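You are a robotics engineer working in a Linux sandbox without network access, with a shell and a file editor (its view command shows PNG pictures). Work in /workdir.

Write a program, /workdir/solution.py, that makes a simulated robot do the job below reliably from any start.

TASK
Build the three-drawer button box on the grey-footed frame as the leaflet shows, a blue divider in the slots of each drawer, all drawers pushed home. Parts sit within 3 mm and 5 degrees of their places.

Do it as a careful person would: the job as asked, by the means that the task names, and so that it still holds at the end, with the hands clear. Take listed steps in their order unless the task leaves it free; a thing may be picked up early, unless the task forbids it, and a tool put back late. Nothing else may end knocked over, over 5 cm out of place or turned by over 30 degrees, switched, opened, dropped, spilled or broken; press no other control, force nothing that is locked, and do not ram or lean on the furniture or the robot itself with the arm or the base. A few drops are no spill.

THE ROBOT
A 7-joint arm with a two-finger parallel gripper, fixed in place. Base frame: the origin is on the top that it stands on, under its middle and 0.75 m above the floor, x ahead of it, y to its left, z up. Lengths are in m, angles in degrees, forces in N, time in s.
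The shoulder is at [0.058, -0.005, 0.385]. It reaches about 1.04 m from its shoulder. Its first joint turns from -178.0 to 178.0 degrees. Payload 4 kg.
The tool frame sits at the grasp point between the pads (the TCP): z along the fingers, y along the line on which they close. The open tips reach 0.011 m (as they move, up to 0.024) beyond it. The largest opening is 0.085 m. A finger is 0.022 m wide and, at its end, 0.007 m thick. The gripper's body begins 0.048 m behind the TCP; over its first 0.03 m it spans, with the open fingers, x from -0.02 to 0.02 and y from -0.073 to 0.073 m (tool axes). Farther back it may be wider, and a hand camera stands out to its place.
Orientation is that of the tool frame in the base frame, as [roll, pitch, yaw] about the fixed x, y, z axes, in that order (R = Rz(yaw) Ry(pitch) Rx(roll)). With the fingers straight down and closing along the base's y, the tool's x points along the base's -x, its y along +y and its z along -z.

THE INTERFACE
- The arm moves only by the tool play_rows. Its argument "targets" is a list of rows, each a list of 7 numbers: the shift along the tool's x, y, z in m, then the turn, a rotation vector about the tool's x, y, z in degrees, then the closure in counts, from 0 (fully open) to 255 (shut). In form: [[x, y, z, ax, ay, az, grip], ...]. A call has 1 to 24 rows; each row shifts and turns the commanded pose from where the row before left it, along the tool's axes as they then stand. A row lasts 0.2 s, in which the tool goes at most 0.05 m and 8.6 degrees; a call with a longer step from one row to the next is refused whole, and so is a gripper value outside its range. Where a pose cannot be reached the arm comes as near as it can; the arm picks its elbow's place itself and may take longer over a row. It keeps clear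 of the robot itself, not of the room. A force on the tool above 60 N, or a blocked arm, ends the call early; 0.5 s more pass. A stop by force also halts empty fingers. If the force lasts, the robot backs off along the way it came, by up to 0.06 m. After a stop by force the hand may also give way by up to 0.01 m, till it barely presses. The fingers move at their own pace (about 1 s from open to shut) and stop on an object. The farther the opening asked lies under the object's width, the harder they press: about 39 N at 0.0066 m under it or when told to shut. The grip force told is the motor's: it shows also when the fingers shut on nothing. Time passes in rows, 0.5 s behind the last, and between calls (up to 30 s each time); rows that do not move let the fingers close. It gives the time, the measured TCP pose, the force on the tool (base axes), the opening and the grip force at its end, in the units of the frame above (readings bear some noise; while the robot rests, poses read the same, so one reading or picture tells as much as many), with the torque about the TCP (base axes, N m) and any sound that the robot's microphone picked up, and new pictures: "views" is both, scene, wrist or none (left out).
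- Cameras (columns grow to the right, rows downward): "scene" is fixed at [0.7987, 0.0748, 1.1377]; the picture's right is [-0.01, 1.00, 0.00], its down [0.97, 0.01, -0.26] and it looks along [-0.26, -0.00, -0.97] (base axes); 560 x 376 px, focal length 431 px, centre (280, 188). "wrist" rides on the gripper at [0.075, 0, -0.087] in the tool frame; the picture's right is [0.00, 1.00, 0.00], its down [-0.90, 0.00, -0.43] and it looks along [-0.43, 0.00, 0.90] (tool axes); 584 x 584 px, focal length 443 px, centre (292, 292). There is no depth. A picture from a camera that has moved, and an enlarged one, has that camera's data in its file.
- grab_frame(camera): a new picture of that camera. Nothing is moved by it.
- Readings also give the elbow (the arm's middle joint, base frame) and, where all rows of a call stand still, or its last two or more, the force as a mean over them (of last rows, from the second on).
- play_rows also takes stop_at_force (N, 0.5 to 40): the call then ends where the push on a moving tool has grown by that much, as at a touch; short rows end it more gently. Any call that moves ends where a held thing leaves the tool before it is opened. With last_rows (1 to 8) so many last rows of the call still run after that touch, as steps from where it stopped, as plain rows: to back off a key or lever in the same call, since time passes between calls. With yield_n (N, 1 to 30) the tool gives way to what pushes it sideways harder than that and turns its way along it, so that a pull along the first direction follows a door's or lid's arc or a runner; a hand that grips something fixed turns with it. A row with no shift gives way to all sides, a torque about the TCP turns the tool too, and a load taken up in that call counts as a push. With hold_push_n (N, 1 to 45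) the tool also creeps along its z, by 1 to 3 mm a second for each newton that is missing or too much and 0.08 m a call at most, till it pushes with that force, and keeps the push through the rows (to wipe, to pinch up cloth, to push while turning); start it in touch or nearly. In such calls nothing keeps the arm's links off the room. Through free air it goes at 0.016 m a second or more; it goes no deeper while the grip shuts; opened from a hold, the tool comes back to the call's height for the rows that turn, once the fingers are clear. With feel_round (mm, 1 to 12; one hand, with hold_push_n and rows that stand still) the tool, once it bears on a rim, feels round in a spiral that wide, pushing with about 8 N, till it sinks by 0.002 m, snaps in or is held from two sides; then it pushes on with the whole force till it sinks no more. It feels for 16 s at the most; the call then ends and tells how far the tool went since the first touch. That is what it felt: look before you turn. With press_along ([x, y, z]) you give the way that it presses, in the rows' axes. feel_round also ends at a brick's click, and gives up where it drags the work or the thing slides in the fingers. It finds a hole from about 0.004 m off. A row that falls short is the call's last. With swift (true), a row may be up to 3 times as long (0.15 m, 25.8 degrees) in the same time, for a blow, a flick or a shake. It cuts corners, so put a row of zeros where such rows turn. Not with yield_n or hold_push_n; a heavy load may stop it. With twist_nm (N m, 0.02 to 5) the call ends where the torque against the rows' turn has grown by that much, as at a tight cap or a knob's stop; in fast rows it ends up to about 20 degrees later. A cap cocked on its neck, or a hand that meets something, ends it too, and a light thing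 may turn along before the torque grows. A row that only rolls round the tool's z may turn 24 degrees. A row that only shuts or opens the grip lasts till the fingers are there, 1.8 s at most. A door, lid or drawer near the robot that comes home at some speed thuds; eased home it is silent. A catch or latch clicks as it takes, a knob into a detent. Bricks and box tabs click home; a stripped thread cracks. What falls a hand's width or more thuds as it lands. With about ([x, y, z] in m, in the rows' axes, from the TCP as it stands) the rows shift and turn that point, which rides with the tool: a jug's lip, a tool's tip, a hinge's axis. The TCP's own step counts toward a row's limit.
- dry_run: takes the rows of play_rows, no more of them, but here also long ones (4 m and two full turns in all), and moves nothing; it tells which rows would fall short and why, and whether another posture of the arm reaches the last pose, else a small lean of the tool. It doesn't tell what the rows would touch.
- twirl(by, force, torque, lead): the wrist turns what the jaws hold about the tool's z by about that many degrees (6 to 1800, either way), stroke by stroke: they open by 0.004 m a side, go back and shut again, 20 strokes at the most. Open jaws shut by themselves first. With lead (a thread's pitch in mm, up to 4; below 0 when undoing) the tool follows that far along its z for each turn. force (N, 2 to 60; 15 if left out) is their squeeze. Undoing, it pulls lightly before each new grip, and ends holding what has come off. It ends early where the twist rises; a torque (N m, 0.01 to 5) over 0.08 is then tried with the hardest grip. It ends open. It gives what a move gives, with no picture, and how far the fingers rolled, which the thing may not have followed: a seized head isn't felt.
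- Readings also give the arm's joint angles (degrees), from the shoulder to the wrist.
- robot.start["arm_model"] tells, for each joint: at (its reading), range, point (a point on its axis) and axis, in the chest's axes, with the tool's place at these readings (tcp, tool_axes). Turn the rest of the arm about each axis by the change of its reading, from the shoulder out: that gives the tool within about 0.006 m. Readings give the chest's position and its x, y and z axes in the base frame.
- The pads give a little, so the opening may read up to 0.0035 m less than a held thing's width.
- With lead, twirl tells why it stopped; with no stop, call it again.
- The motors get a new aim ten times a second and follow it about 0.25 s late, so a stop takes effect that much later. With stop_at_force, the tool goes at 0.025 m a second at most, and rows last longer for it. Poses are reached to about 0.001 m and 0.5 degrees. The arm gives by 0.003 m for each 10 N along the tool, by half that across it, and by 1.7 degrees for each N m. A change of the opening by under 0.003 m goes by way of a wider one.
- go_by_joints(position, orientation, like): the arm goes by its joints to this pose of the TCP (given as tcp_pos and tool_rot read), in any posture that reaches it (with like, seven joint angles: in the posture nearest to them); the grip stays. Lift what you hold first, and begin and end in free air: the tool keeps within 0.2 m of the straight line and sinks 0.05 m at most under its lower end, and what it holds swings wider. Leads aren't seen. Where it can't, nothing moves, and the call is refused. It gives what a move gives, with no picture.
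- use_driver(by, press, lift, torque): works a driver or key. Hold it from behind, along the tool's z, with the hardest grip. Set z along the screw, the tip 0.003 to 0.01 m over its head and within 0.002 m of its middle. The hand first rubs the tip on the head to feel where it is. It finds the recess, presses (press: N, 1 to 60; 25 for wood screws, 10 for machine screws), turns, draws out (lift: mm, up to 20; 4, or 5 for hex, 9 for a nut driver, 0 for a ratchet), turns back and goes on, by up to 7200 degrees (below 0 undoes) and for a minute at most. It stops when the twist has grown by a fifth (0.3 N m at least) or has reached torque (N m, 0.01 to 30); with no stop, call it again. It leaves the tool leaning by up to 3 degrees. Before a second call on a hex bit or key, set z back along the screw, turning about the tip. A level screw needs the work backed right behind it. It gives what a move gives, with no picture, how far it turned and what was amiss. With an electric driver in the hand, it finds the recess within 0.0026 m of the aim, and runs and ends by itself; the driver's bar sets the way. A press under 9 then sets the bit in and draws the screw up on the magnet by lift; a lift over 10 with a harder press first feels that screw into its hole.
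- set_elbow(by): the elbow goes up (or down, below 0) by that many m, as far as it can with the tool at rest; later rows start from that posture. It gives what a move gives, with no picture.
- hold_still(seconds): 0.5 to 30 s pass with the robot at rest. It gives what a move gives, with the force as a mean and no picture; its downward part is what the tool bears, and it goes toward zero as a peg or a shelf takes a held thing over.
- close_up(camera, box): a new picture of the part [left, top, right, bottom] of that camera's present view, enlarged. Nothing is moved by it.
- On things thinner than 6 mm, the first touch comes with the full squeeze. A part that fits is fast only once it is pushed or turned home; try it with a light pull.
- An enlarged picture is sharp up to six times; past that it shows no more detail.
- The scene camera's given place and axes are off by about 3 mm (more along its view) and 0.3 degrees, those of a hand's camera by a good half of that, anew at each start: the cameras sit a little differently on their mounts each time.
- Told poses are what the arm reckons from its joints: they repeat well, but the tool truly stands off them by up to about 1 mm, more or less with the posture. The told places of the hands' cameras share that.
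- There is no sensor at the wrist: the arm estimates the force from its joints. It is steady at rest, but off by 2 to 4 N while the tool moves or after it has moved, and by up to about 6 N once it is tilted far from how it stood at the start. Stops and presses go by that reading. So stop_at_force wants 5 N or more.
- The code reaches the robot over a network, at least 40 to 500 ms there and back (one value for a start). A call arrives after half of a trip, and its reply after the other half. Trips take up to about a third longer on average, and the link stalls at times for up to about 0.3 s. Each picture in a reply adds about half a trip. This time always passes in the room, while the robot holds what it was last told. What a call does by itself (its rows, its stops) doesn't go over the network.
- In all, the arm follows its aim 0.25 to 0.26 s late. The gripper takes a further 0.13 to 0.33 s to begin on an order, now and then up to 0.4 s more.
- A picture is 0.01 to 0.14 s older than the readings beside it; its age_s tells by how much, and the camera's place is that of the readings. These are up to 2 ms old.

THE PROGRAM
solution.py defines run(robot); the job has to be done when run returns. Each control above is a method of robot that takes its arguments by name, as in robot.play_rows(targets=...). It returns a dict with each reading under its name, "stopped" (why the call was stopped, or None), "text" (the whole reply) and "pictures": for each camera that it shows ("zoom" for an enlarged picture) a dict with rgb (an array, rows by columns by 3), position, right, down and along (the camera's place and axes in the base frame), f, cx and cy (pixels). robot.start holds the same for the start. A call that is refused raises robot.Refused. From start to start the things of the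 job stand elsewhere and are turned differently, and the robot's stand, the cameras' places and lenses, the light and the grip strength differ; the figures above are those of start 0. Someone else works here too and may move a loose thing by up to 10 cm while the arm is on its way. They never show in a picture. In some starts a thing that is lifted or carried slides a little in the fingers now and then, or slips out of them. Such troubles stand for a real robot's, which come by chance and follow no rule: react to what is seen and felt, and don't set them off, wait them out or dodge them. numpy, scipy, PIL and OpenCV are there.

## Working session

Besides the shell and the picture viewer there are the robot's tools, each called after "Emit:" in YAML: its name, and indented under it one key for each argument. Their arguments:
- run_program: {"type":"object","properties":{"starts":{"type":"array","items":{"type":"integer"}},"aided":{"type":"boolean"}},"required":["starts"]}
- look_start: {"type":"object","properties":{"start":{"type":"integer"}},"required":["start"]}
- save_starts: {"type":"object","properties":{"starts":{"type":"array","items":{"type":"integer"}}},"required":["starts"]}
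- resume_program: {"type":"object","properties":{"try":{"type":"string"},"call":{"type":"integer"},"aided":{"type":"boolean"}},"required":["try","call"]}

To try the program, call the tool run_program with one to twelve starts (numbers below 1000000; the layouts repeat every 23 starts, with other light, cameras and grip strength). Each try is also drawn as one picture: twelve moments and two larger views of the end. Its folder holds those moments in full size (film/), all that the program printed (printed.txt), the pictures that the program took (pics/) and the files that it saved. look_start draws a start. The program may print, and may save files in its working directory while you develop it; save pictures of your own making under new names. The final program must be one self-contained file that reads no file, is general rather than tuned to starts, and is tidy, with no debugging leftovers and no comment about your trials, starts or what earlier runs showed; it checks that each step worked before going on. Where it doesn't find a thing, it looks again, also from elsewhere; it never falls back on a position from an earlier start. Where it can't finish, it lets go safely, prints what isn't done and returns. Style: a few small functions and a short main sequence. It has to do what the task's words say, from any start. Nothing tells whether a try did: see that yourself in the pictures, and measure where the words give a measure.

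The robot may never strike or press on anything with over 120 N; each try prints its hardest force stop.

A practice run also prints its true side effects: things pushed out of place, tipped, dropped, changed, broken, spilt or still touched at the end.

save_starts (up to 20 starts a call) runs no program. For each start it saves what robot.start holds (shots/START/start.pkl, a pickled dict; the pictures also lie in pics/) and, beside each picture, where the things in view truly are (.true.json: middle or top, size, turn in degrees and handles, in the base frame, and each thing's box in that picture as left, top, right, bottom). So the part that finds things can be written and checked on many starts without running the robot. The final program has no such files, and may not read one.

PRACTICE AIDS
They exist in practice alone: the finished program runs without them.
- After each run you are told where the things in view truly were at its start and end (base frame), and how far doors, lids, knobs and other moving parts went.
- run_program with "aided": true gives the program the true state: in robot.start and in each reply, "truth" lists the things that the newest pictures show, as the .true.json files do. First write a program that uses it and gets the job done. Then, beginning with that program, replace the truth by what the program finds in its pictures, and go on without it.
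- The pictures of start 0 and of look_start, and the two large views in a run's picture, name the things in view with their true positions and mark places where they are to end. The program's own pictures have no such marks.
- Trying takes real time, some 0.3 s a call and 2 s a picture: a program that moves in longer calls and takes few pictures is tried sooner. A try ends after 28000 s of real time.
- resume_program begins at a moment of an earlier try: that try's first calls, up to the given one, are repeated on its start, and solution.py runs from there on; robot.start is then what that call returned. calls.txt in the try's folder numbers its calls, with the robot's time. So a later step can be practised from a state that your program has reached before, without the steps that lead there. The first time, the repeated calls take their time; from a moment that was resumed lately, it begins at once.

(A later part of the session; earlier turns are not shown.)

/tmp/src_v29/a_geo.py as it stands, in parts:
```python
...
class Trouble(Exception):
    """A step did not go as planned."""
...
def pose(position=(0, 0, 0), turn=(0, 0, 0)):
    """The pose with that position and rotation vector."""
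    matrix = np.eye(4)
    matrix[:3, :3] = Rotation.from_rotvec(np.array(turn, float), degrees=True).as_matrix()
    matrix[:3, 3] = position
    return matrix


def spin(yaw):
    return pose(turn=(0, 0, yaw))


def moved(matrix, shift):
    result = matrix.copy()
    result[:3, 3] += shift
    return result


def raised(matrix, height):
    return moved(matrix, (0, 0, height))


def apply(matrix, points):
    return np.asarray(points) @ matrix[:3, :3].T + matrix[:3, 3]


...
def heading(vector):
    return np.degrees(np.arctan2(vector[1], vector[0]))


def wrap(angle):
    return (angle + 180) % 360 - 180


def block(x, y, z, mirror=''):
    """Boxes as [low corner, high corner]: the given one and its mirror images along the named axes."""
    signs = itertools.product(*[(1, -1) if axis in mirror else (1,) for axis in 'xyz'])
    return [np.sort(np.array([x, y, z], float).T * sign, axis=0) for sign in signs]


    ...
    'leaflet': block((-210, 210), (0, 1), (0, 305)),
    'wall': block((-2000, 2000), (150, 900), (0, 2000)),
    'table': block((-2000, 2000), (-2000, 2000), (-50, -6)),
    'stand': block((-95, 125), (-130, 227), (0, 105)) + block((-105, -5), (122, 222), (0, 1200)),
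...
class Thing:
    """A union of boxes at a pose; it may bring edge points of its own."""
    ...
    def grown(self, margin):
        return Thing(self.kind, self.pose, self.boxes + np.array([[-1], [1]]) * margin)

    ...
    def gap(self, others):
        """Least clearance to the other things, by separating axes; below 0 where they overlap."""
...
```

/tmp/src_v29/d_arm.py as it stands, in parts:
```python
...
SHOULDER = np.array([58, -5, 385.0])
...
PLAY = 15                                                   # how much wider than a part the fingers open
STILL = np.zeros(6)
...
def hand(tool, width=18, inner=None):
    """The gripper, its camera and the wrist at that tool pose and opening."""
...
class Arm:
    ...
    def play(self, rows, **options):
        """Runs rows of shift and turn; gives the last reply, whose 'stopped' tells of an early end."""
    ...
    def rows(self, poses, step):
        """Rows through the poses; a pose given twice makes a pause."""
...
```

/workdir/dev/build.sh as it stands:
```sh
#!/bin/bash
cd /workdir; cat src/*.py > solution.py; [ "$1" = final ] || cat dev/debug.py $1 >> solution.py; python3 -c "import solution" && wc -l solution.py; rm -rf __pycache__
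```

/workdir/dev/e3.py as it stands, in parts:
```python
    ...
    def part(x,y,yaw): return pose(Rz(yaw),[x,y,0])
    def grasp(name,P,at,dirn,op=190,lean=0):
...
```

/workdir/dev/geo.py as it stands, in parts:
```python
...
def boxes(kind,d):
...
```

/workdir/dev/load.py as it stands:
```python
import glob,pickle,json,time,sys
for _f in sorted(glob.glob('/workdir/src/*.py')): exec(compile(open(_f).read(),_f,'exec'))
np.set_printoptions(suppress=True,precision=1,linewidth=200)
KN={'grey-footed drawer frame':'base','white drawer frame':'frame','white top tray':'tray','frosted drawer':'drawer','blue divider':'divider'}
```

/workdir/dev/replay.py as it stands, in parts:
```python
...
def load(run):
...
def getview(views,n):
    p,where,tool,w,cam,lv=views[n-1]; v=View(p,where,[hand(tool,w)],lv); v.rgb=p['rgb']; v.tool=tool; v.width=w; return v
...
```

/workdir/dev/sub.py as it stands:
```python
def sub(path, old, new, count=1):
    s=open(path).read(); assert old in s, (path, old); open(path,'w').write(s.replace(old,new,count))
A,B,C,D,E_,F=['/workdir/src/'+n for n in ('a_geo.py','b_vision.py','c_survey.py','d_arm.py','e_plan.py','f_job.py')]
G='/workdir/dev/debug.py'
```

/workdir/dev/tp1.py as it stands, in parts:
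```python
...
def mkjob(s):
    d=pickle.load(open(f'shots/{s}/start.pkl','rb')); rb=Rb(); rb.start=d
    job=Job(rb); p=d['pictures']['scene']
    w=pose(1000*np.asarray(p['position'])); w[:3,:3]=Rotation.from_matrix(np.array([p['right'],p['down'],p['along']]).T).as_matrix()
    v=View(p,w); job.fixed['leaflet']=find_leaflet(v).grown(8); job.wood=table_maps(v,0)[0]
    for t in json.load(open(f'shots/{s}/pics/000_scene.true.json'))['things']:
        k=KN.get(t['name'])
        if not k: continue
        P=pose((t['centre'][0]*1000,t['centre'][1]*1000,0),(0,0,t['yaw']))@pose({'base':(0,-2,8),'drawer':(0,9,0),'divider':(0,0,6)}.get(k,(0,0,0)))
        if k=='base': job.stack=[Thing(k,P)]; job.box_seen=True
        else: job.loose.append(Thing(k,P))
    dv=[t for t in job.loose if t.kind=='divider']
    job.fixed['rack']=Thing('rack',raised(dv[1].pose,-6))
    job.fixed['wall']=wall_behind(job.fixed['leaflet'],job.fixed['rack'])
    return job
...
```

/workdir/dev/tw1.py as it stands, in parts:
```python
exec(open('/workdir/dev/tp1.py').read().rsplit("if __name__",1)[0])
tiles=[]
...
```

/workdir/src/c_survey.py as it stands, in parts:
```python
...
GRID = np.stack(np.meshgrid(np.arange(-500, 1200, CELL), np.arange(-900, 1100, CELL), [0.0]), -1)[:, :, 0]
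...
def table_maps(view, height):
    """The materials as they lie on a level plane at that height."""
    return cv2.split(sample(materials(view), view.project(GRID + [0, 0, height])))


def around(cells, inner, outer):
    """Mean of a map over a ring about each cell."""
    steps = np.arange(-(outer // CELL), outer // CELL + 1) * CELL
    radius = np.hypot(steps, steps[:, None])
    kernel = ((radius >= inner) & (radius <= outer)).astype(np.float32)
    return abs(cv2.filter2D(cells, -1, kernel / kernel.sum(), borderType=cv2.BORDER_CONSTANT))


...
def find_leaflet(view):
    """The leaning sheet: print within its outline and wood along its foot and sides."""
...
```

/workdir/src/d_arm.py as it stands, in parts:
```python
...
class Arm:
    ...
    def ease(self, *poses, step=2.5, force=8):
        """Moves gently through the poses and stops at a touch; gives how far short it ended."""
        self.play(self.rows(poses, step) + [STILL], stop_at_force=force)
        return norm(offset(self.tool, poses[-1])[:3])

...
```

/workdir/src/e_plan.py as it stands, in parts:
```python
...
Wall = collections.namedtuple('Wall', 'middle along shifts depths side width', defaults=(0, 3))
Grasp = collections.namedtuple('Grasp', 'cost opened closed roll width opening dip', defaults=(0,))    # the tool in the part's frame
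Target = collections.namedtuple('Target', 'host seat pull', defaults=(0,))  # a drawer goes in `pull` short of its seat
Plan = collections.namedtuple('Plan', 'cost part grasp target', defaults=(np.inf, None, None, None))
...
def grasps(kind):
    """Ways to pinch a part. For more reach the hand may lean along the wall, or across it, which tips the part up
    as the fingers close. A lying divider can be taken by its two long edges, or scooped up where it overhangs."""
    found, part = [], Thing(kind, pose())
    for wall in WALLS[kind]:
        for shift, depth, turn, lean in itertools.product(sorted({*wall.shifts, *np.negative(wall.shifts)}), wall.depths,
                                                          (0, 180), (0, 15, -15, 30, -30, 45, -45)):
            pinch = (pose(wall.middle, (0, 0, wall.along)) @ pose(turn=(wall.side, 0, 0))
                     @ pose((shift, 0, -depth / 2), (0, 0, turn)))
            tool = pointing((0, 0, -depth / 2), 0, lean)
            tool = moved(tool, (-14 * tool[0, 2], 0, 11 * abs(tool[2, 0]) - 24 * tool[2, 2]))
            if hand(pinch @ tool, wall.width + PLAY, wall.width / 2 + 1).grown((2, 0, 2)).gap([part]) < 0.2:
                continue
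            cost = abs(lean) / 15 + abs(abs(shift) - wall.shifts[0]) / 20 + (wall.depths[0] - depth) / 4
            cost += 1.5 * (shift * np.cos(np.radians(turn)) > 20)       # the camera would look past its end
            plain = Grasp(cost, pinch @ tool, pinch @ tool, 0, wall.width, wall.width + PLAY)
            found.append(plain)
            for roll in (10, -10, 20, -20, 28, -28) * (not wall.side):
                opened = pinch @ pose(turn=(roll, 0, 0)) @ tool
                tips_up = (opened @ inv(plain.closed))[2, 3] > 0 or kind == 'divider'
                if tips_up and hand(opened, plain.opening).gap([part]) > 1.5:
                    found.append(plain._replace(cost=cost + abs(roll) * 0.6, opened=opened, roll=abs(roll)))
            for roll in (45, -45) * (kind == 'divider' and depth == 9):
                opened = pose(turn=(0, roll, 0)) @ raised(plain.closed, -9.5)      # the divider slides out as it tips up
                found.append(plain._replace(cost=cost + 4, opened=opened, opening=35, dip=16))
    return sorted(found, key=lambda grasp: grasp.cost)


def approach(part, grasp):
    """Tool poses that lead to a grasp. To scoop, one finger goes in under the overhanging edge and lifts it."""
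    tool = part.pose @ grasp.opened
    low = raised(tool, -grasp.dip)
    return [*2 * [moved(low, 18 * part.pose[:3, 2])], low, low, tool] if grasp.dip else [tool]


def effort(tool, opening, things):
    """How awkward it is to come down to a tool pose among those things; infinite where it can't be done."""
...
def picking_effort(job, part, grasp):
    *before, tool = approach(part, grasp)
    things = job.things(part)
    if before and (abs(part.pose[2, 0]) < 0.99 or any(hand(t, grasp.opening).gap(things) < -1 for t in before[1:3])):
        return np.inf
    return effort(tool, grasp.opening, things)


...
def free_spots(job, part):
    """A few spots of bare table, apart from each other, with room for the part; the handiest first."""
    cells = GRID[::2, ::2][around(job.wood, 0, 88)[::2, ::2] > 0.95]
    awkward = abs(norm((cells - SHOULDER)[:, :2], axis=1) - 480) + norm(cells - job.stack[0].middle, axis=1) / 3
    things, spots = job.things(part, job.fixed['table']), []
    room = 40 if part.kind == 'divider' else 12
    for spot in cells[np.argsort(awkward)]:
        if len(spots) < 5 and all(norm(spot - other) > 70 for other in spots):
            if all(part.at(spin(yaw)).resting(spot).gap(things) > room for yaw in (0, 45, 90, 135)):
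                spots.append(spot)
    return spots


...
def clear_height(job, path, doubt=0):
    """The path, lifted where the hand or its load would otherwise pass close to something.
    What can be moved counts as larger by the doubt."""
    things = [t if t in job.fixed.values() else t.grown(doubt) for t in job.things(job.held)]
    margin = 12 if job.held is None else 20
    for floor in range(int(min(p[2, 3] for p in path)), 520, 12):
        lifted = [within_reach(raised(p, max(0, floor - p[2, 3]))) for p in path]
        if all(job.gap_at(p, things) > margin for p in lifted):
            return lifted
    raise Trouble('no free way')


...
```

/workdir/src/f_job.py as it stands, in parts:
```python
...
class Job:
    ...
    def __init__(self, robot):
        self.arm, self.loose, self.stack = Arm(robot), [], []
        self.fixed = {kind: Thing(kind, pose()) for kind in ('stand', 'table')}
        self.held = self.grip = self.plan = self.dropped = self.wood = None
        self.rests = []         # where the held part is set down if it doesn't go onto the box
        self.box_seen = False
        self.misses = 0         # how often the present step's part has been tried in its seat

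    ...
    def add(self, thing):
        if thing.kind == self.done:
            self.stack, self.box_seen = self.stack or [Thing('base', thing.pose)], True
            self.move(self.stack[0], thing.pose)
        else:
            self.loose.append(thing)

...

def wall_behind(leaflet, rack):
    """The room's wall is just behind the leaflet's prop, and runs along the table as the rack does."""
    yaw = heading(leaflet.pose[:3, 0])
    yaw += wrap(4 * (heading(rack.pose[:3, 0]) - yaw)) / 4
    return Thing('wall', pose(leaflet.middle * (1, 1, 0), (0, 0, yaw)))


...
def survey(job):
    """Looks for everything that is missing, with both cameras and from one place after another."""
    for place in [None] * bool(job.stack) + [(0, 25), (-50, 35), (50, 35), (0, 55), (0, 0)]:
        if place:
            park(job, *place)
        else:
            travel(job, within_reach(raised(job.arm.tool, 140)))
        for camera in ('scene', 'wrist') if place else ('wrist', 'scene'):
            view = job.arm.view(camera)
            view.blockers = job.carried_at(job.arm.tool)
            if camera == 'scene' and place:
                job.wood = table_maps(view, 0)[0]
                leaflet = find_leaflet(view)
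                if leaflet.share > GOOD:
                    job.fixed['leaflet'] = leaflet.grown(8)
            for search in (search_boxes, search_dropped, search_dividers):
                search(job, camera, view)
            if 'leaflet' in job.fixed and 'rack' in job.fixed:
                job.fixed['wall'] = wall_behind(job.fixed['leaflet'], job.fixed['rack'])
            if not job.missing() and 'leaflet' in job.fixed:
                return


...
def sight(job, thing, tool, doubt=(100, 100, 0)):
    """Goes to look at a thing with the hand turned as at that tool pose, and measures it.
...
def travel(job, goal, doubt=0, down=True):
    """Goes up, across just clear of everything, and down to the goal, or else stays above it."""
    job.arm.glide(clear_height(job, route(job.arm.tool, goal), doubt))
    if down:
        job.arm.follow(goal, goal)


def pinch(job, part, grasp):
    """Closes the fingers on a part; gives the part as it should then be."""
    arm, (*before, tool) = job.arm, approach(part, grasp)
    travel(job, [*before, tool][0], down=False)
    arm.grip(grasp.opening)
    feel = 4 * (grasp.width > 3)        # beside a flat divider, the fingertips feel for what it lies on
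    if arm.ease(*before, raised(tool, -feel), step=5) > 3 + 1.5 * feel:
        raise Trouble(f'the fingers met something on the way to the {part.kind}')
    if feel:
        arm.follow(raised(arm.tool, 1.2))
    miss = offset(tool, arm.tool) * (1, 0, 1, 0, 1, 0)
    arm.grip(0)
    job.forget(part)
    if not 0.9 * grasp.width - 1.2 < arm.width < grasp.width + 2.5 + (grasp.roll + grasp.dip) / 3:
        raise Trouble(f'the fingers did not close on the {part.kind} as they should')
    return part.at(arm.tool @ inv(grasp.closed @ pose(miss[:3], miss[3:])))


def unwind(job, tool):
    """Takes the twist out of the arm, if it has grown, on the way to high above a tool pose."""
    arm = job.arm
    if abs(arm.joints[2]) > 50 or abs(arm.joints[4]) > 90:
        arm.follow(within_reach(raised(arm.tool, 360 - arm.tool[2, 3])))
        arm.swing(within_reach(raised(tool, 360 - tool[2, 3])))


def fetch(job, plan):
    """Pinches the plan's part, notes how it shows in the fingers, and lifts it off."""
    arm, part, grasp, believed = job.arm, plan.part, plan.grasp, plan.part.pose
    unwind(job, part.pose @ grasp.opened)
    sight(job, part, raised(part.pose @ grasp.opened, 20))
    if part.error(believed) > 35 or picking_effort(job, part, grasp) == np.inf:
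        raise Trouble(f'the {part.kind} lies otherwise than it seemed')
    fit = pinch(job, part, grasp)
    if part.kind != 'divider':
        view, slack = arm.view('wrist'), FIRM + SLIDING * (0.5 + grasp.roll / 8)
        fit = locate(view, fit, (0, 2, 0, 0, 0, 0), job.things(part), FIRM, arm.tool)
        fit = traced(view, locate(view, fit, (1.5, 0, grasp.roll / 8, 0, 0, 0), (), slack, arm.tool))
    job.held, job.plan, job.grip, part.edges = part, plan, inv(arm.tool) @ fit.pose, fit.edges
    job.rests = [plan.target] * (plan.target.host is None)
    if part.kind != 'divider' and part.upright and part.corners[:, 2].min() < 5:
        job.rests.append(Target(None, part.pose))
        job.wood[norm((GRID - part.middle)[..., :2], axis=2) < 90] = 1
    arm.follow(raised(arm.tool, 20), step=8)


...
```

```bash
cd /workdir && awk '/attempt 7 divider/{f=1} f' runs/033_start14/printed.txt | grep -v "   elbow\|identify\| free " | cut -c1-280 | head -110
```

```text
[ 466.2 c256] attempt 7 divider
[ 466.2 c256] fetch divider [229.3 467.8   2.7] yaw 110.25 tilt -57.30,-0.02 at [-20.3   0.   19. ] down [-0.  0. -1.] roll 0 w 38 dip 0 cost 10.5 joints [ 44.5  23.  -16.6 119.   10.4  39.    8.5] DETOUR to [252.4 611.6  22.3] yaw -116.75 tilt -57.29,-0.15
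[ 478.2 c260]    v67 sight divider share 0.97 n 196 d [ 0.9  2.1 -0.3] [0.0, -0.09, -0.02] [231.3 468.3   1.8] yaw -155.88 tilt -57.30,-0.04
[ 478.2 c260]    v67 fallen divider share 0.98 surplus 104 blue 0.96 mid [233.8 449.7   2.4] low 0.8 up [-1.0, 0.0, 0.0]
[ 478.2 c260]    fetch error divider 2.3 [ 0.3  2.2 -0.5] [-0.1 -0.2  0.2]
[ 484.1 c263]    ease 28 left [ 0.3 -0.5 -1.8] [0.  0.3 0.2] F [1.3, -0.1, 4.6]
[ 488.4 c266] set_down w 38.2
[ 500.5 c269]    ease 155 left [-0.6  0.5 -1.3] [-0.1 -0.2 -0.3] F [0.8, 0.7, 3.6]
[ 500.5 c269] let_go [252.4 611.6  22.3] yaw -116.75 tilt -57.29,-0.15 joints [ 74.1  66.2   5.   64.4  -6.2  49.9 -68.2] ideal [ 71.9  66.8   0.   62.7   0.   50.7 -72.1]
[ 501.8 c270] attempt 7 divider
[ 501.8 c270] fetch divider [252.4 611.6  22.3] yaw -116.75 tilt -57.29,-0.15 at [ 0.  0. 53.] down [-0.   0.7 -0.7] roll 0 w 3 dip 16 cost 9.4 joints [ 73.8  66.6   4.8  63.9  -6.3  50.4 -67.9] DETOUR to [428. 300.   0.] yaw 0.00 tilt 0.00,0.00
[ 512.7 c274]    v68 sight divider share 0.97 n 218 d [ 3.4  0.4 -0.4] [0.13, 0.08, -0.01] [252.8 612.   18.9] yaw -126.24 tilt -57.30,-0.16
[ 512.7 c274]    v68 fallen divider share 0.96 surplus 112 blue 0.97 mid [252.8 593.   19. ] low 17.4 up [-1.0, -0.0, 0.0]
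[ 512.7 c274]    fetch error divider 3.5 [ 3.3  0.4 -0.4] [0.2 0.2 0. ]
[ 520.9 c277]    ease 26 left [0.1 0.3 0.5] [-0.  -0.1 -0.1] F [-3.0, 2.2, 1.1]
[ 524.0 c279] set_down w 3.2
[ 540.3 c284]    TEXT ['heard: thud']
[ 541.1 c285]    STOP stopped in row 1: the held thing left the tool; the commande [0.3, 0.0, 0.4] [0.4284, 0.2999, 0.191] [35.4, 37.0, -5.2, 97.9, 3.9, 45.2, 47.5]
[ 541.1 c285]    ease 232 left [  -0.4    0.  -139.2] [-0.2 -0.2 -0.2] F [0.3, 0.0, 0.4]
[ 541.1 c285] let_go [428. 300.   0.] yaw 0.00 tilt 0.00,0.00 joints [35.4 37.  -5.2 97.9  3.9 45.2 47.5] ideal [39.2 37.2  0.  97.1  0.  45.7 50.6]
[ 542.3 c286] attempt 7 divider
[ 542.3 c286] fetch divider [428. 300.   0.] yaw 0.00 tilt 0.00,0.00 at [ 0.  0. 41.] down [ 0. -0. -1.] roll 0 w 3 dip 0 cost 1.1 joints [35.4 37.  -5.2 97.9  3.9 45.2 47.5]
[ 546.9 c289]    v69 sight divider share 0.48 n 152 d [ 13.6  11.2 -15.8] [-0.0, 0.0, -6.69] [441.6 311.2 -15.8] yaw -6.69 tilt -0.00,-0.00
[ 546.9 c289]    v69 fallen divider share 0.12 surplus -65 blue 0.18 mid [453.5 327.5  25. ] low 6.0 up [-0.0, -0.0, 1.0]
Step 8: the divider is not where it was
[ 546.9 c289] recover put_back False w 18.0
[ 548.5 c290] attempt 7 divider
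[ 548.5 c290] survey {'divider': 1}
[ 552.5 c294]    v71 fallen divider share 0.78 surplus 70 blue 0.97 mid [410.7 298.3   1.9] low 0.2 up [-1.0, -0.0, 0.0]
[ 552.5 c294] fetch divider [391.8 300.3   1.9] yaw -67.52 tilt -57.30,-0.19 at [-20.3   0.   19. ] down [ 0. -0. -1.] roll 0 w 38 dip 0 cost 10.6 joints [29.7 40.3 -5.4 74.7  3.9 65.  54.8] DETOUR to [252.2 613.5  22.8] yaw -160.51 tilt -57.30,-0.14
[ 565.1 c297]    v72 sight divider share 0.89 n 192 d [ 0.3 -0.2  0.2] [0.06, 0.07, -0.01] [392.  300.1   1.6] yaw -86.50 tilt -57.30,-0.20
[ 565.1 c297]    v72 fallen divider share 0.96 surplus 99 blue 0.96 mid [410.9 298.1   1.7] low 0.1 up [-1.0, -0.0, -0.0]
[ 565.1 c297]    fetch error divider 0.5 [ 0.2 -0.1  0.3] [0.1 0.2 0.1]
[ 571.0 c300]    ease 27 left [-0.7  0.4 -2.3] [-0.  0. -0.] F [-3.0, -1.2, 6.3]
[ 575.3 c303] set_down w 38.2
[ 595.1 c309]    ease 215 left [ 0.2 -0.3 -0.1] [-0.1 -0.2  0.1] F [-0.2, -1.9, 4.8]
[ 595.1 c309] let_go [252.2 613.5  22.8] yaw -160.51 tilt -57.30,-0.14 joints [ 78.5  66.6  14.4  64.6 -17.1  50.7 -61.5] ideal [ 72.1  66.9   0.   62.6   0.   50.4 -71.9]
[ 596.8 c310] attempt 7 divider
[ 596.8 c310] fetch divider [252.2 613.5  22.8] yaw -160.51 tilt -57.30,-0.14 at [ 0.  0. 53.] down [-0.   0.7 -0.7] roll 0 w 3 dip 16 cost 9.5 joints [ 78.5  66.6  14.4  64.6 -17.1  50.7 -61.5] DETOUR to [428. 300.   0.] yaw 0.00 tilt 0.00,0.00
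[ 609.1 c314]    v73 sight divider share 0.97 n 218 d [ 3.7 -1.1 -0.4] [-0.2, -0.05, -0.06] [251.1 613.8  19.1] yaw -154.06 tilt -57.30,-0.20
[ 609.1 c314]    v73 fallen divider share 0.98 surplus 115 blue 0.97 mid [251.2 594.8  19.3] low 17.6 up [-1.0, -0.0, 0.0]
[ 609.1 c314]    fetch error divider 3.8 [ 3.6 -1.1 -0.3] [-0.1 -0.1  0.1]
[ 616.9 c317]    ease 19 left [-0.6  0.2  0.2] [-0.1 -0.3 -0.1] F [-1.3, 2.0, -0.4]
[ 619.9 c319] set_down w 3.2
[ 642.0 c325]    STOP stopped in row 24: the held thing left the tool; the command [-0.7, 1.2, -0.9] [0.4292, 0.3022, 0.0963] [31.5, 47.8, -11.8, 100.8, 16.2, 32.3, 36.6]
[ 642.0 c325]    ease 234 left [ -1.2  -1.6 -44.4] [ 0.5 -0.2 -0.3] F [-0.7, 1.2, -0.9]
[ 642.0 c325] let_go [428. 300.   0.] yaw 0.00 tilt 0.00,0.00 joints [ 31.5  47.8 -11.8 100.8  16.2  32.3  36.6] ideal [ 39.6  47.2   0.  100.2   0.   31.8  50.1]
[ 643.3 c326] attempt 7 divider
[ 643.3 c326] fetch divider [428. 300.   0.] yaw 0.00 tilt 0.00,0.00 at [ 0.  0. 41.] down [ 0. -0. -1.] roll 0 w 3 dip 0 cost 1.1 joints [ 31.4  47.9 -11.8 100.8  16.2  32.3  36.6]
[ 648.1 c329]    v74 sight divider share 0.53 n 152 d [  4.6  -2.3 -14.4] [-0.06, -0.01, 6.67] [432.6 297.7 -14.4] yaw 6.67 tilt 0.01,-0.06
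[ 648.1 c329]    v74 fallen divider share 0.73 surplus 60 blue 0.96 mid [442.1 298.7   2. ] low 0.5 up [1.0, -0.0, 0.0]
[ 648.1 c329]    fetch error divider 120.8 [-4.8 -3.5  2. ] [-123.8   -7.2 -123.9]
Step 8: the divider lies otherwise than it seemed
[ 648.1 c329] recover put_back False w 18.0
[ 649.7 c330] attempt 7 divider
[ 649.7 c330] fetch divider [423.2 296.5   2. ] yaw -148.43 tilt 57.30,-0.02 at [20.3 -0.  19. ] down [ 0.  0. -1.] roll 0 w 38 dip 0 cost 10.6 joints [ 24.9  52.  -14.2  81.8  15.5  48.3  46.1] DETOUR to [252.1 613.7  22.8] yaw 28.61 tilt 57.30,0.20
[ 667.8 c337]    v75 sight divider share 0.95 n 193 d [-0.5  1.2 -0.2] [-0.21, -0.08, 0.0] [423.2 295.3   1.5] yaw -35.14 tilt 57.30,-0.03
[ 667.8 c337]    v75 fallen divider share 0.96 surplus 98 blue 0.96 mid [442.1 297.5   1.5] low -0.1 up [1.0, -0.0, -0.0]
[ 667.8 c337]    fetch error divider 1.5 [-0.5  1.2 -0.2] [-0.2 -0.1 -0. ]
[ 673.6 c340]    ease 28 left [-0.3 -0.1 -2.5] [ 0.  -0.   0.1] F [-1.1, -0.4, 7.4]
[ 677.9 c343] set_down w 38.2
[ 702.3 c353]    ease 106 left [-0.2  0.6 -1.2] [ 0.1  0.2 -0. ] F [0.1, 0.8, 0.7]
[ 702.3 c353] let_go [252.1 613.7  22.8] yaw 28.61 tilt 57.30,0.20 joints [ 65.6  67.3 -14.4  63.8  17.3  50.8  97.9] ideal [ 72.1  66.8   0.   62.6   0.   50.6 108.1]
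[ 703.7 c354] attempt 7 divider
[ 703.7 c354] fetch divider [252.1 613.7  22.8] yaw 28.61 tilt 57.30,0.20 at [ 0.  0. 53.] down [-0.   0.7 -0.7] roll 0 w 3 dip 16 cost 9.5 joints [ 65.6  67.3 -14.4  63.8  17.3  50.8  97.9] DETOUR to [428. 300.   0.] yaw 90.00 tilt 0.00,0.00
[ 723.8 c361]    v76 sight divider share 0.95 n 218 d [-3.6 -0.7  0.2] [0.26, -0.03, -0.0] [252.8 613.5  19.2] yaw 22.33 tilt 57.30,0.20
[ 723.8 c361]    v76 fallen divider share 0.94 surplus 108 blue 0.96 mid [253.  594.4  19.4] low 17.8 up [1.0, 0.0, 0.0]
[ 723.8 c361]    fetch error divider 3.8 [-3.4 -0.8  0.3] [ 0.1 -0.   0.2]
[ 731.6 c364]    ease 20 left [ 0.3 -0.5  0.3] [-0.2  0.2 -0.5] F [-2.3, 2.7, 0.2]
[ 734.7 c366] set_down w 3.2
[ 742.1 c369]    STOP stopped in row 1: the held thing left the tool; the commande [0.6, 0.9, 1.6] [0.4273, 0.3001, 0.2617] [33.8, 31.0, -7.9, 93.2, 4.7, 56.1, -43.2]
[ 742.1 c369]    ease 210 left [   0.4   -0.1 -210.3] [-0.1 -0.1  0. ] F [0.6, 0.9, 1.6]
[ 742.1 c369] let_go [428. 300.   0.] yaw 90.00 tilt 0.00,0.00 joints [ 33.8  31.   -7.9  93.2   4.7  56.1 -43.2] ideal [ 39.5  31.1   0.   92.5   0.   56.4 -39.5]
[ 743.3 c370] attempt 7 divider
[ 743.3 c370] fetch divider [428. 300.   0.] yaw 90.00 tilt 0.00,0.00 at [ 0.  0. 41.] down [-0. -0. -1.] roll 0 w 3 dip 0 cost 1.1 joints [ 33.8  31.   -7.9  93.2   4.7  56.1 -43.2]
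[ 748.0 c373]    v77 sight divider share 0.92 n 218 d [-0.8 -0.4 -1. ] [0.06, -0.15, 0.97] [428.4 299.2  -1. ] yaw 90.97 tilt 0.15,0.06
[ 748.0 c373]    fetch error divider 2.1 [-0.8 -0.4 -1. ] [ 0.1 -0.2  1. ]
[ 752.8 c375]    ease 36 left [ 0.4  0.  -0.5] [-0.   0.1  0.1] F [0.1, -0.4, 0.3]
[ 755.4 c377] insert divider pull 0 misses 0 w 2.9 joints [ 36.5  51.4  -3.3 100.9   5.   27.9 -41.9]
[ 771.1 c386]    v78 in_hand divider share 0.87 n 208 d [-0.6 -0.1  7.1] [0.04, -0.12, 0.05] SLID [158.5 522.5 184. ]
[ 771.1 c386]    v78 sight frame share 0.94 n 195 d [ 0.2 -0.2  0.3] [-0.05, -0.06, 0.08] [256.2 289.6 107.3] yaw -103.25 tilt -0.01,-0.16
[ 771.1 c386]    v78 refresh drawer share 0.90 n 289 d [-0.1 -0.  -0.1] [0.01, -0.01, -0.07] [255.2 290.  111.3] yaw -103.32 tilt -0.00,-0.16
[ 775.2 c389]    v79 in_hand divider share 0.93 n 153 d [-0.  0.  0.] [0.07, -0.0, -0.02]  [157.5 522.5 184. ]
[ 775.2 c389]    v79 refresh drawer share 0.93 n 273 d [0.  0.2 0.1] [0.06, 0.01, 0.02] [255.5 289.9 111.4] yaw -103.30 tilt -0.02,-0.10
[ 785.5 c394]    ease 47 left [ 0.3  0.6 -1.2] [-0.1  0.2  0.2] F [-0.5, -0.3, 5.0]
[ 786.4 c395]    v80 in_hand divider share 0.78 n 127 d [0.  0.1 0. ] [0.12, -0.0, -0.13]  [180.5 523.5 189. ]
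[ 786.4 c395]    insert error divider 1.3 [0.8 0.7 0.2] [ 0.2 -0.2  0.3]
[ 786.4 c395] let_go [256.  289.  114.6] yaw -103.00 tilt 0.23,0.08 joints [ 42.   30.9 -18.7 123.1  20.2  28.8  90.9] ideal [ 56.2  29.6   0.  122.6   0.   27.7 110.7]
[ 792.1 c399]    v81 sight divider share 0.99 n 144 d [ 0.3 -0.6 -0.3] [0.03, -0.36, -0.0] [255.4 288.9 114.3] yaw -103.00 tilt 0.59,0.11
[ 792.1 c399]    v81 refresh drawer share 0.88 n 291 d [ 0.7 -0.3  0.3] [0.06, -0.03, 0.03] [255.  289.3 111.7] yaw -103.27 tilt 0.02,-0.04
[ 792.1 c399]    in_place error divider 0.6 [-0.2  0.3 -0.1] [-0.  -0.1  0.2]
[ 792.1 c399] attempt 8 tray
[ 792.1 c399] fetch tray [466.4 -54.2  -2.3] yaw -86.15 tilt 0.04,0.02 at [ 0.  58.5 32. ] down [ 0. -0. -1.] roll 0 w 3 dip 0 cost 1.8 joints [ 44.6  29.3 -23.2  99.   13.8  54.4  93.7]
[ 809.3 c407]    v82 sight tray share 0.92 n 299 d [-1.6 -1.   1.7] [-0.03, -0.27, -0.02] [465.3 -52.7  -0.6] yaw -86.17 tilt 0.30,-0.01
[ 809.3 c407]    fetch error tray 2.9 [-1.6 -1.   1.7] [-0.  -0.3 -0. ]
[ 813.6 c409]    ease 36 left [ 0.2  0.6 -0.1] [-0.   0.1 -0.1] F [0.6, 1.4, 2.3]
[ 815.9 c411]    v83 fetch tray share 0.99 n 151 d [-0.  -0.2  0. ] [-0.19, -0.0, -0.04] [465.2 -52.6  -0.4] yaw -86.26 tilt 0.30,-0.09
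[ 815.9 c411]    v83 fetch tray share 0.99 n 151 d [-0.1  0.   0.2] [0.01, -0.05, -0.01] [465.2 -52.5  -0.6] yaw -86.25 tilt 0.25,-0.08
[ 817.4 c412] insert tray pull 0 misses 0 w 2.9 joints [  4.6  52.6  16.3 103.3 -28.   27.9 -55.7]
[ 821.6 c413]    TEXT ['heard: thud']
[ 822.8 c414] LET GO ON PURPOSE tray [398.4 107.  217.9]
Step 9: let go on purpose
[ 822.8 c414] recover put_back False w 0.0
[ 825.0 c416] attempt 8 tray
[ 825.0 c416] survey {'tray': 1}
[ 829.1 c420] fetch tray [380.8  43.7   0. ] yaw 171.78 tilt 0.00,0.00 at [  0.  -58.5  32. ] down [-0. -0. -1.] roll 0 w 3 dip 0 cost 1.6 joints [ 22.8   9.4   6.4 105.6  -1.2  64.9 -28.2]
[ 839.3 c423]    v86 sight tray share 0.94 n 309 d [ 1.  -0.2 -0.5] [0.02, 0.17, 0.02] [379.8  44.1  -0.5] yaw 171.80 tilt -0.17,0.02
[ 839.3 c423]    fetch error tray 1.3 [ 1.  -0.2 -0.5] [0.  0.2 0. ]
[ 843.8 c425]    ease 35 left [-0.3  0.1 -0.1] [-0.1 -0.   0.1] F [0.4, 1.1, 0.0]
[ 846.0 c427]    v87 fetch tray share 0.95 n 149 d [-0.  -0.2 -0. ] [-0.35, -0.0, 0.13] [379.8  44.1  -0.2] yaw 171.77 tilt -0.17,0.25
```

```bash
cd /workdir && rm -rf /tmp/src_v33 && cp -r src /tmp/src_v33 && python3 - <<'EOF'
exec(open('/workdir/dev/sub.py').read())
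sub(A,"""    'wall': block((-2000, 2000), (150, 900), (0, 2000)),
""","")
sub(F,'''def wall_behind(leaflet, rack):
    """The room's wall is just behind the leaflet's prop, and runs along the table as the rack does."""
    yaw = heading(leaflet.pose[:3, 0])
    yaw += wrap(4 * (heading(rack.pose[:3, 0]) - yaw)) / 4
    return Thing('wall', pose(leaflet.middle * (1, 1, 0), (0, 0, yaw)))
''','''def room_corner(leaflet, rack, wood):
    """The room's walls, square to the rack: one just behind the leaflet's prop, one just past the table's left end."""
    yaw = heading(leaflet.pose[:3, 0])
    where = pose(leaflet.middle * (1, 1, 0), (0, 0, yaw + wrap(4 * (heading(rack.pose[:3, 0]) - yaw)) / 4))
    end = apply(inv(where), GRID[around(wood, 0, 24) > 0.9])[:, 0].min()
    return Thing('corner', where, block((-2000, 2000), (150, 900), (0, 2000)) + block((-2000, end - 50), (-2000, 150), (0, 2000)))
''')
sub(F,"""            if 'leaflet' in job.fixed and 'rack' in job.fixed:
                job.fixed['wall'] = wall_behind(job.fixed['leaflet'], job.fixed['rack'])
""","""            if 'leaflet' in job.fixed and 'rack' in job.fixed and 'corner' not in job.fixed:
                job.fixed['corner'] = room_corner(job.fixed['leaflet'], job.fixed['rack'], job.wood)
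""")
sub('/workdir/dev/tp1.py',"job.fixed['wall']=wall_behind(job.fixed['leaflet'],job.fixed['rack'])","job.fixed['corner']=room_corner(job.fixed['leaflet'],job.fixed['rack'],job.wood)")
EOF
cat > dev/tw2.py <<'EOF'
exec(open('/workdir/dev/replay.py').read())
import os,re
done=set()
for d in sorted(glob.glob('/workdir/runs/0[23]*_start*'),reverse=True):
    run=os.path.basename(d); s=int(run.split('start')[1])
    sts=sorted(glob.glob(d+'/state*.pkl'),key=lambda f:int(re.findall(r'state(\d+)',f)[0]))
    if s in done or not os.path.exists(d+'/log.pkl'): continue
    txt=open(d+'/printed.txt').read()
    if 'v1 find_leaflet' not in txt: continue
    done.add(s)
    start,log,views=load(run); v=getview(views,1)
    lf=find_leaflet(v).grown(8); wood=table_maps(v,0)[0]
    tr=[t for t in json.load(open(f'/workdir/shots/{s}/pics/000_scene.true.json'))['things'] if 'divider' in t['name']]
    C=room_corner(lf,Thing('rack',spin(tr[0]['yaw'])),wood)
    side=Thing('c',C.pose,C.boxes[1:]); back=Thing('c',C.pose,C.boxes[:1]); gs=[]
    for k,(name,kw,r) in enumerate(log):
        if isinstance(r,dict) and 'tcp_pos' in r:
            T=pose(1000*np.array(r['tcp_pos'])); T[:3,:3]=Rotation.from_euler('xyz',r['tool_rot'],degrees=True).as_matrix()
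            el=apply(inv(C.pose),1000*np.array(r['elbow']))
            gs.append((hand(T).gap([side]),hand(T).gap([back]),'leant' in r['text'],el[0]-C.boxes[1][1][0],k+1))
    gs=np.array(gs)
    print(run,'side at',C.boxes[1][1][0].round(),'first',gs[:2,0].round(),'min side later',gs[2:,0].min().round(),'min back',gs[2:,1].min().round(),'elbow-side',gs[2:,3].min().round(),'leant at',gs[gs[:,2]>0,0][:8].round(),flush=True)
EOF
python3 dev/tw2.py
```

```text
033_start8 side at -825.0 first [1045.  809.] min side later 389.0 min back 185.0 elbow-side 774.0 leant at []
033_start4 side at -868.0 first [432. 472.] min side later 196.0 min back 139.0 elbow-side 271.0 leant at []
033_start19 side at -846.0 first [706. 462.] min side later -63.0 min back 350.0 elbow-side 151.0 leant at [-62. -62. -62. -62. -62. -62. -62. -62.]
033_start14 side at -883.0 first [824. 509.] min side later 272.0 min back 130.0 elbow-side 366.0 leant at []
033_start10 side at -959.0 first [583. 476.] min side later 147.0 min back 196.0 elbow-side 293.0 leant at []
033_start1 side at -843.0 first [605. 592.] min side later 286.0 min back 154.0 elbow-side 141.0 leant at []
032_start6 side at -887.0 first [808. 487.] min side later 445.0 min back 57.0 elbow-side 356.0 leant at []
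032_start20 side at -882.0 first [444. 506.] min side later 268.0 min back 207.0 elbow-side 366.0 leant at []
032_start2 side at -871.0 first [703. 510.] min side later 237.0 min back 249.0 elbow-side 388.0 leant at []
032_start13 side at -832.0 first [749. 472.] min side later 89.0 min back 56.0 elbow-side 116.0 leant at []
032_start11 side at -714.0 first [724. 869.] min side later 286.0 min back 35.0 elbow-side 752.0 leant at []
032_start0 side at -961.0 first [497. 618.] min side later 249.0 min back 59.0 elbow-side 337.0 leant at []
029_start7 side at -955.0 first [743. 492.] min side later 392.0 min back 294.0 elbow-side 363.0 leant at []
029_start17 side at -837.0 first [735. 899.] min side later 403.0 min back 104.0 elbow-side 843.0 leant at []
024_start22 side at -1009.0 first [727. 410.] min side later 165.0 min back 129.0 elbow-side 308.0 leant at []
024_start21 side at -775.0 first [678. 882.] min side later 281.0 min back 138.0 elbow-side 749.0 leant at []
024_start18 side at -897.0 first [439. 497.] min side later 155.0 min back 208.0 elbow-side 269.0 leant at []
023_start16 side at -778.0 first [661. 872.] min side later 303.0 min back 82.0 elbow-side 755.0 leant at []
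023_start15 side at -936.0 first [606. 481.] min side later 199.0 min back 217.0 elbow-side 314.0 leant at []
022_start9 side at -993.0 first [743. 433.] min side later 191.0 min back 211.0 elbow-side 258.0 leant at []
022_start3 side at -931.0 first [558. 347.] min side later 219.0 min back 218.0 elbow-side 204.0 leant at []
020_start5 side at -846.0 first [599. 443.] min side later 204.0 min back 250.0 elbow-side 266.0 leant at []
```

```bash
cd /workdir && python3 - <<'EOF'
exec(open('/workdir/dev/sub.py').read())
sub(F,'''    return Thing('corner', where, block((-2000, 2000), (150, 900), (0, 2000)) + block((-2000, end - 50), (-2000, 150), (0, 2000)))
''','''    return Thing('corner', where, block((end, 2000), (150, 900), (0, 2000)) + block((-2000, end), (-2000, 900), (0, 2000)))
''')
sub(F,"[:, 0].min()\n    return Thing('corner'","[:, 0].min() - 60\n    return Thing('corner'")
sub(E_,'''    What can be moved counts as larger by the doubt."""
    things = [t if t in job.fixed.values() else t.grown(doubt) for t in job.things(job.held)]
''','''    What can be moved counts as larger by the doubt; the room's walls have their margin built in."""
    things = [t.grown(-20 * (t.kind == 'corner') if t in job.fixed.values() else doubt) for t in job.things(job.held)]
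''')
# approach along the wall
sub(E_,"""Grasp = collections.namedtuple('Grasp', 'cost opened closed roll width opening dip', defaults=(0,))    # the tool in the part's frame
""","""Grasp = collections.namedtuple('Grasp', 'cost opened closed up width opening roll dip', defaults=(0, 0))  # in the part's frame
""")
sub(E_,"plain = Grasp(cost, pinch @ tool, pinch @ tool, 0, wall.width, wall.width + PLAY)","plain = Grasp(cost, pinch @ tool, pinch @ tool, pinch[:3, 2], wall.width, wall.width + PLAY)")
sub(E_,'''    tool = part.pose @ grasp.opened
    low = raised(tool, -grasp.dip)
    return [*2 * [moved(low, 18 * part.pose[:3, 2])], low, low, tool] if grasp.dip else [tool]
''','''    tool, up = part.pose @ grasp.opened, part.pose[:3, :3] @ grasp.up
    low = raised(tool, -grasp.dip)
    return [*2 * [moved(low, 18 * up)], low, low, tool] if grasp.dip else [moved(tool, 30 * up), tool]
''')
sub(E_,'''    *before, tool = approach(part, grasp)
    things = job.things(part)
    if before and (abs(part.pose[2, 0]) < 0.99 or any(hand(t, grasp.opening).gap(things) < -1 for t in before[1:3])):
        return np.inf
    return effort(tool, grasp.opening, things)
''','''    """How awkward it is to take a part by a grasp; more so where much the same has failed before."""
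    *before, tool = approach(part, grasp)
    things = job.things(part)
    if grasp.dip and (abs(part.pose[2, 0]) < 0.99 or any(hand(t, grasp.opening).gap(things) < -1 for t in before[1:3])):
        return np.inf
    return effort(tool, grasp.opening, things) + 3 * sum(norm((tool - t) / (0.3, 0.3, 0.3, 30)) < 1 for t in job.failed)
''')
sub(F,'''        self.box_seen = False
        self.misses = 0 ''','''        self.failed = []        # tool poses of grasps that came to nothing
        self.box_seen = False
        self.misses = 0 ''')
sub(F,'''    unwind(job, part.pose @ grasp.opened)
    sight(job, part, raised(part.pose @ grasp.opened, 20))
''','''    tool = part.pose @ grasp.opened
    job.failed.append(tool)
    unwind(job, tool)
    sight(job, part, raised(tool, 20))
''')
sub(F,'''    fit = pinch(job, part, grasp)
''','''    fit = pinch(job, part, grasp)
    job.failed.pop()
''')
sub(F,'''    travel(job, [*before, tool][0], down=False)
''','''    travel(job, before[0], down=False)
''')
sub(D,'''        self.play(self.rows(poses, step) + [STILL], stop_at_force=force)
''','''        width = self.width
        self.play(self.rows(poses, step) + [STILL], stop_at_force=force)
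        if self.width < 1 < width:
            raise Trouble('the part has slipped out')
''')
sub(E_,"""    awkward = abs(norm((cells - SHOULDER)[:, :2], axis=1) - 480) + norm(cells - job.stack[0].middle, axis=1) / 3
""","""    awkward = abs(norm((cells - SHOULDER)[:, :2], axis=1) - 480)
    awkward += sum(norm(cells - thing.middle, axis=1) for thing in (job.stack[0], part)) / 3
""")
EOF
grep -n "Grasp(\|\.roll\|_replace" src/*.py dev/debug.py; time python3 dev/tp1.py $(seq 0 22)
```

```text
src/a_geo.py:114:            points.append(corners[0] + np.roll([(k + 0.5) / count, u, v], axis) * (corners[1] - corners[0]))
src/e_plan.py:38:            plain = Grasp(cost, pinch @ tool, pinch @ tool, pinch[:3, 2], wall.width, wall.width + PLAY)
src/e_plan.py:44:                    found.append(plain._replace(cost=cost + abs(roll) * 0.6, opened=opened, roll=abs(roll)))
src/e_plan.py:47:                found.append(plain._replace(cost=cost + 4, opened=opened, opening=35, dip=16))
src/e_plan.py:145:            plans.append(plan._replace(cost=plan.cost + cheapest(p for p in picks(job, part) if p.grasp.dip).cost))
src/e_plan.py:181:                plans.append(plan._replace(cost=plan.cost + cost_with(part, target.seat)))
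src/f_job.py:241:    if not 0.9 * grasp.width - 1.2 < arm.width < grasp.width + 2.5 + (grasp.roll + grasp.dip) / 3:
src/f_job.py:266:        view, slack = arm.view('wrist'), FIRM + SLIDING * (0.5 + grasp.roll / 8)
src/f_job.py:268:        fit = traced(view, locate(view, fit, (1.5, 0, grasp.roll / 8, 0, 0, 0), (), slack, arm.tool))
src/f_job.py:290:    start = [Plan(0, part, job.plan.grasp._replace(closed=inv(job.grip)))]
dev/debug.py:71:_trace('fetch', lambda j, p: f"{p.part.kind} {_ps(p.part.pose)} at {p.grasp.closed[:3,3]} down {(p.part.pose @ p.grasp.opened)[:3,2]} roll {p.grasp.roll} w {p.grasp.width} dip {p.grasp.dip} cost {p.cost:.1f} joints {j.arm.joints}" + (f' DETOUR to {_ps(goal_of(p.target))}' if p.target.host not in j.stack else ''))
{'frame': 530, 'base': 530, 'tray': 664, 'drawer': 368, 'divider': 1694} 0.6530106067657471
0 dra 2.1 | div 2.7 | fra 1.1 | dra 2.1 | div 2.7 | fra 2.8 L15 | dra 3.1 | div 2.7 | tra 1.6 2.5s
1 dra 2.1 | div 2.7 | fra 1.1 | dra 2.1 | div 3.1 | fra 2.1 L-15 | [move drawer 4.8 L30 to [ 515. -116.]] dra 2.1 | div 9.5 R10 | tra 3.5 L-15 10.2s
2 dra 2.1 | div 2.7 | fra 1.1 | dra 2.7 | div 2.7 | fra 2.3 | dra 6.3 L-30 | div 2.7 | tra 1.6 5.0s
3 dra 2.1 | div 12.8 R10 | fra 1.1 | dra 2.1 | div 17.9 R20 | fra 2.5 | dra 2.1 | div 23.0 R28 | tra 1.6 4.7s
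4 dra 3.5 | div 2.7 | fra 1.2 | dra 3.5 | div 2.7 | fra 3.5 L-30 | [move drawer 5.4 L15 to [533.6  53.6]] dra 3.5 | div 5.1 L-15 | tra 2.0 15.4s
5 dra 2.1 | div 2.7 | fra 2.2 L-15 | dra 2.5 | div 2.7 | fra 3.1 L-30 | [move drawer 4.8 L30 to [483. 236.]] dra 2.1 | div 5.0 L15 | tra 1.6 11.1s
6 dra 2.1 | div 2.7 | fra 1.1 | dra 2.1 | div 2.7 | fra 3.1 L-30 | dra 6.9 L30 | div 5.0 L-15 | tra 1.6 4.4s
7 dra 4.0 p15 | div 2.7 | fra 1.1 | dra 2.8 | div 2.7 | fra 1.1 | dra 6.4 L-30 | div 3.9 | tra 2.6 L-15 4.3s
8 dra 4.7 p4 | div 3.8 L-15 | fra 1.1 | dra 2.1 | div 3.8 L-15 | fra 1.5 | dra 4.1 | div 9.5 L-30 | tra 3.6 L30 6.8s
9 dra 2.7 | div 3.1 | fra 1.6 | dra 3.0 | div 5.8 L-15 | fra 1.8 | dra 11.5 R10 | div 11.2 L-15 R10 | tra 2.4 4.7s
10 dra 2.3 | div 2.7 | fra 1.1 | dra 2.3 | div 2.7 | fra 3.1 L-30 | [move drawer 2.8 to [533.6 149.6]] dra 2.1 | div 5.0 L-15 | tra 2.0 29.4s
11 dra 3.4 | div 3.8 L-15 | fra 1.1 | dra 2.1 | div 3.9 L-15 | fra 3.4 L15 | dra 3.1 | div 5.0 L-15 | tra 14.2 L45 R10 5.4s
12 dra 2.1 | div 2.7 | fra 1.1 | dra 2.1 | div 2.8 | fra 3.1 L-30 | [move drawer 4.9 L15 to [261.6 421.6]] dra 2.1 | div 4.8 L-15 | tra 1.6 13.3s
13 [move frame 6.3 L-30 to [ 348. -260.]] dra 3.4 | div 2.7 | fra 1.1 | dra 3.1 | div 2.7 | fra 1.1 | dra 10.0 L30 | div 5.0 L-15 | tra 3.9 L-30 58.0s
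14 dra 2.6 | div 2.7 | fra 1.1 | dra 2.4 | div 2.8 | fra 3.1 L-30 | dra 10.5 R10 | div 4.8 L-15 | tra 1.6 3.9s
15 dra 2.6 | div 3.4 | fra 1.1 | dra 2.6 | div 3.2 | fra 1.1 | [move drawer 6.4 L30 to [508. 165.]] dra 3.6 | div 5.0 L-15 | tra 1.9 9.4s
16 dra 2.5 | div 3.8 L-15 | fra 1.1 | dra 2.3 | div 3.8 L-15 | fra 1.1 | dra 3.7 | div 9.5 L-30 | tra 5.2 L45 4.1s
17 dra 4.7 p4 | div 3.8 L-15 | fra 1.1 | dra 3.7 | div 3.8 L-15 | fra 3.1 L30 | dra 4.8 | div 9.5 L-30 | tra 5.6 L30 9.0s
18 dra 2.3 | div 2.7 | fra 1.1 | dra 2.8 | div 2.8 | fra 3.4 L-15 | dra 7.9 L-45 | div 4.8 L-15 | tra 1.6 4.5s
19 dra 13.9 L-30 | div 3.8 L-15 | fra 1.1 | [move drawer 6.6 to [531.  28.]] dra 5.9 L-30 | div 3.8 L-15 | fra 1.1 | [move drawer 7.8 L15 to [515. 108.]] dra 5.6 L-30 | div 5.1 L-15 | tra 2.5 46.5s
20 dra 2.1 | div 2.7 | fra 1.1 | dra 2.1 | div 2.8 | fra 4.7 L15 | dra 7.0 L-45 | div 4.8 L-15 | tra 1.6 2.8s
21 dra 4.7 p4 | div 3.8 L-15 | fra 1.4 | dra 2.1 | div 3.8 L-15 | fra 2.1 L15 | dra 2.1 | div 9.5 L-30 | tra 7.4 L45 5.5s
22 dra 2.1 | div 2.7 | fra 1.1 | dra 2.1 | div 2.8 | fra 3.1 L-15 | dra 13.1 L-30 R10 | div 4.8 L-15 | tra 2.6 L-15 2.9s
real	4m36.533s
user	4m41.391s
sys	0m0.498s
```

```bash
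cd /workdir && dev/build.sh
```

```text
1516 solution.py
```

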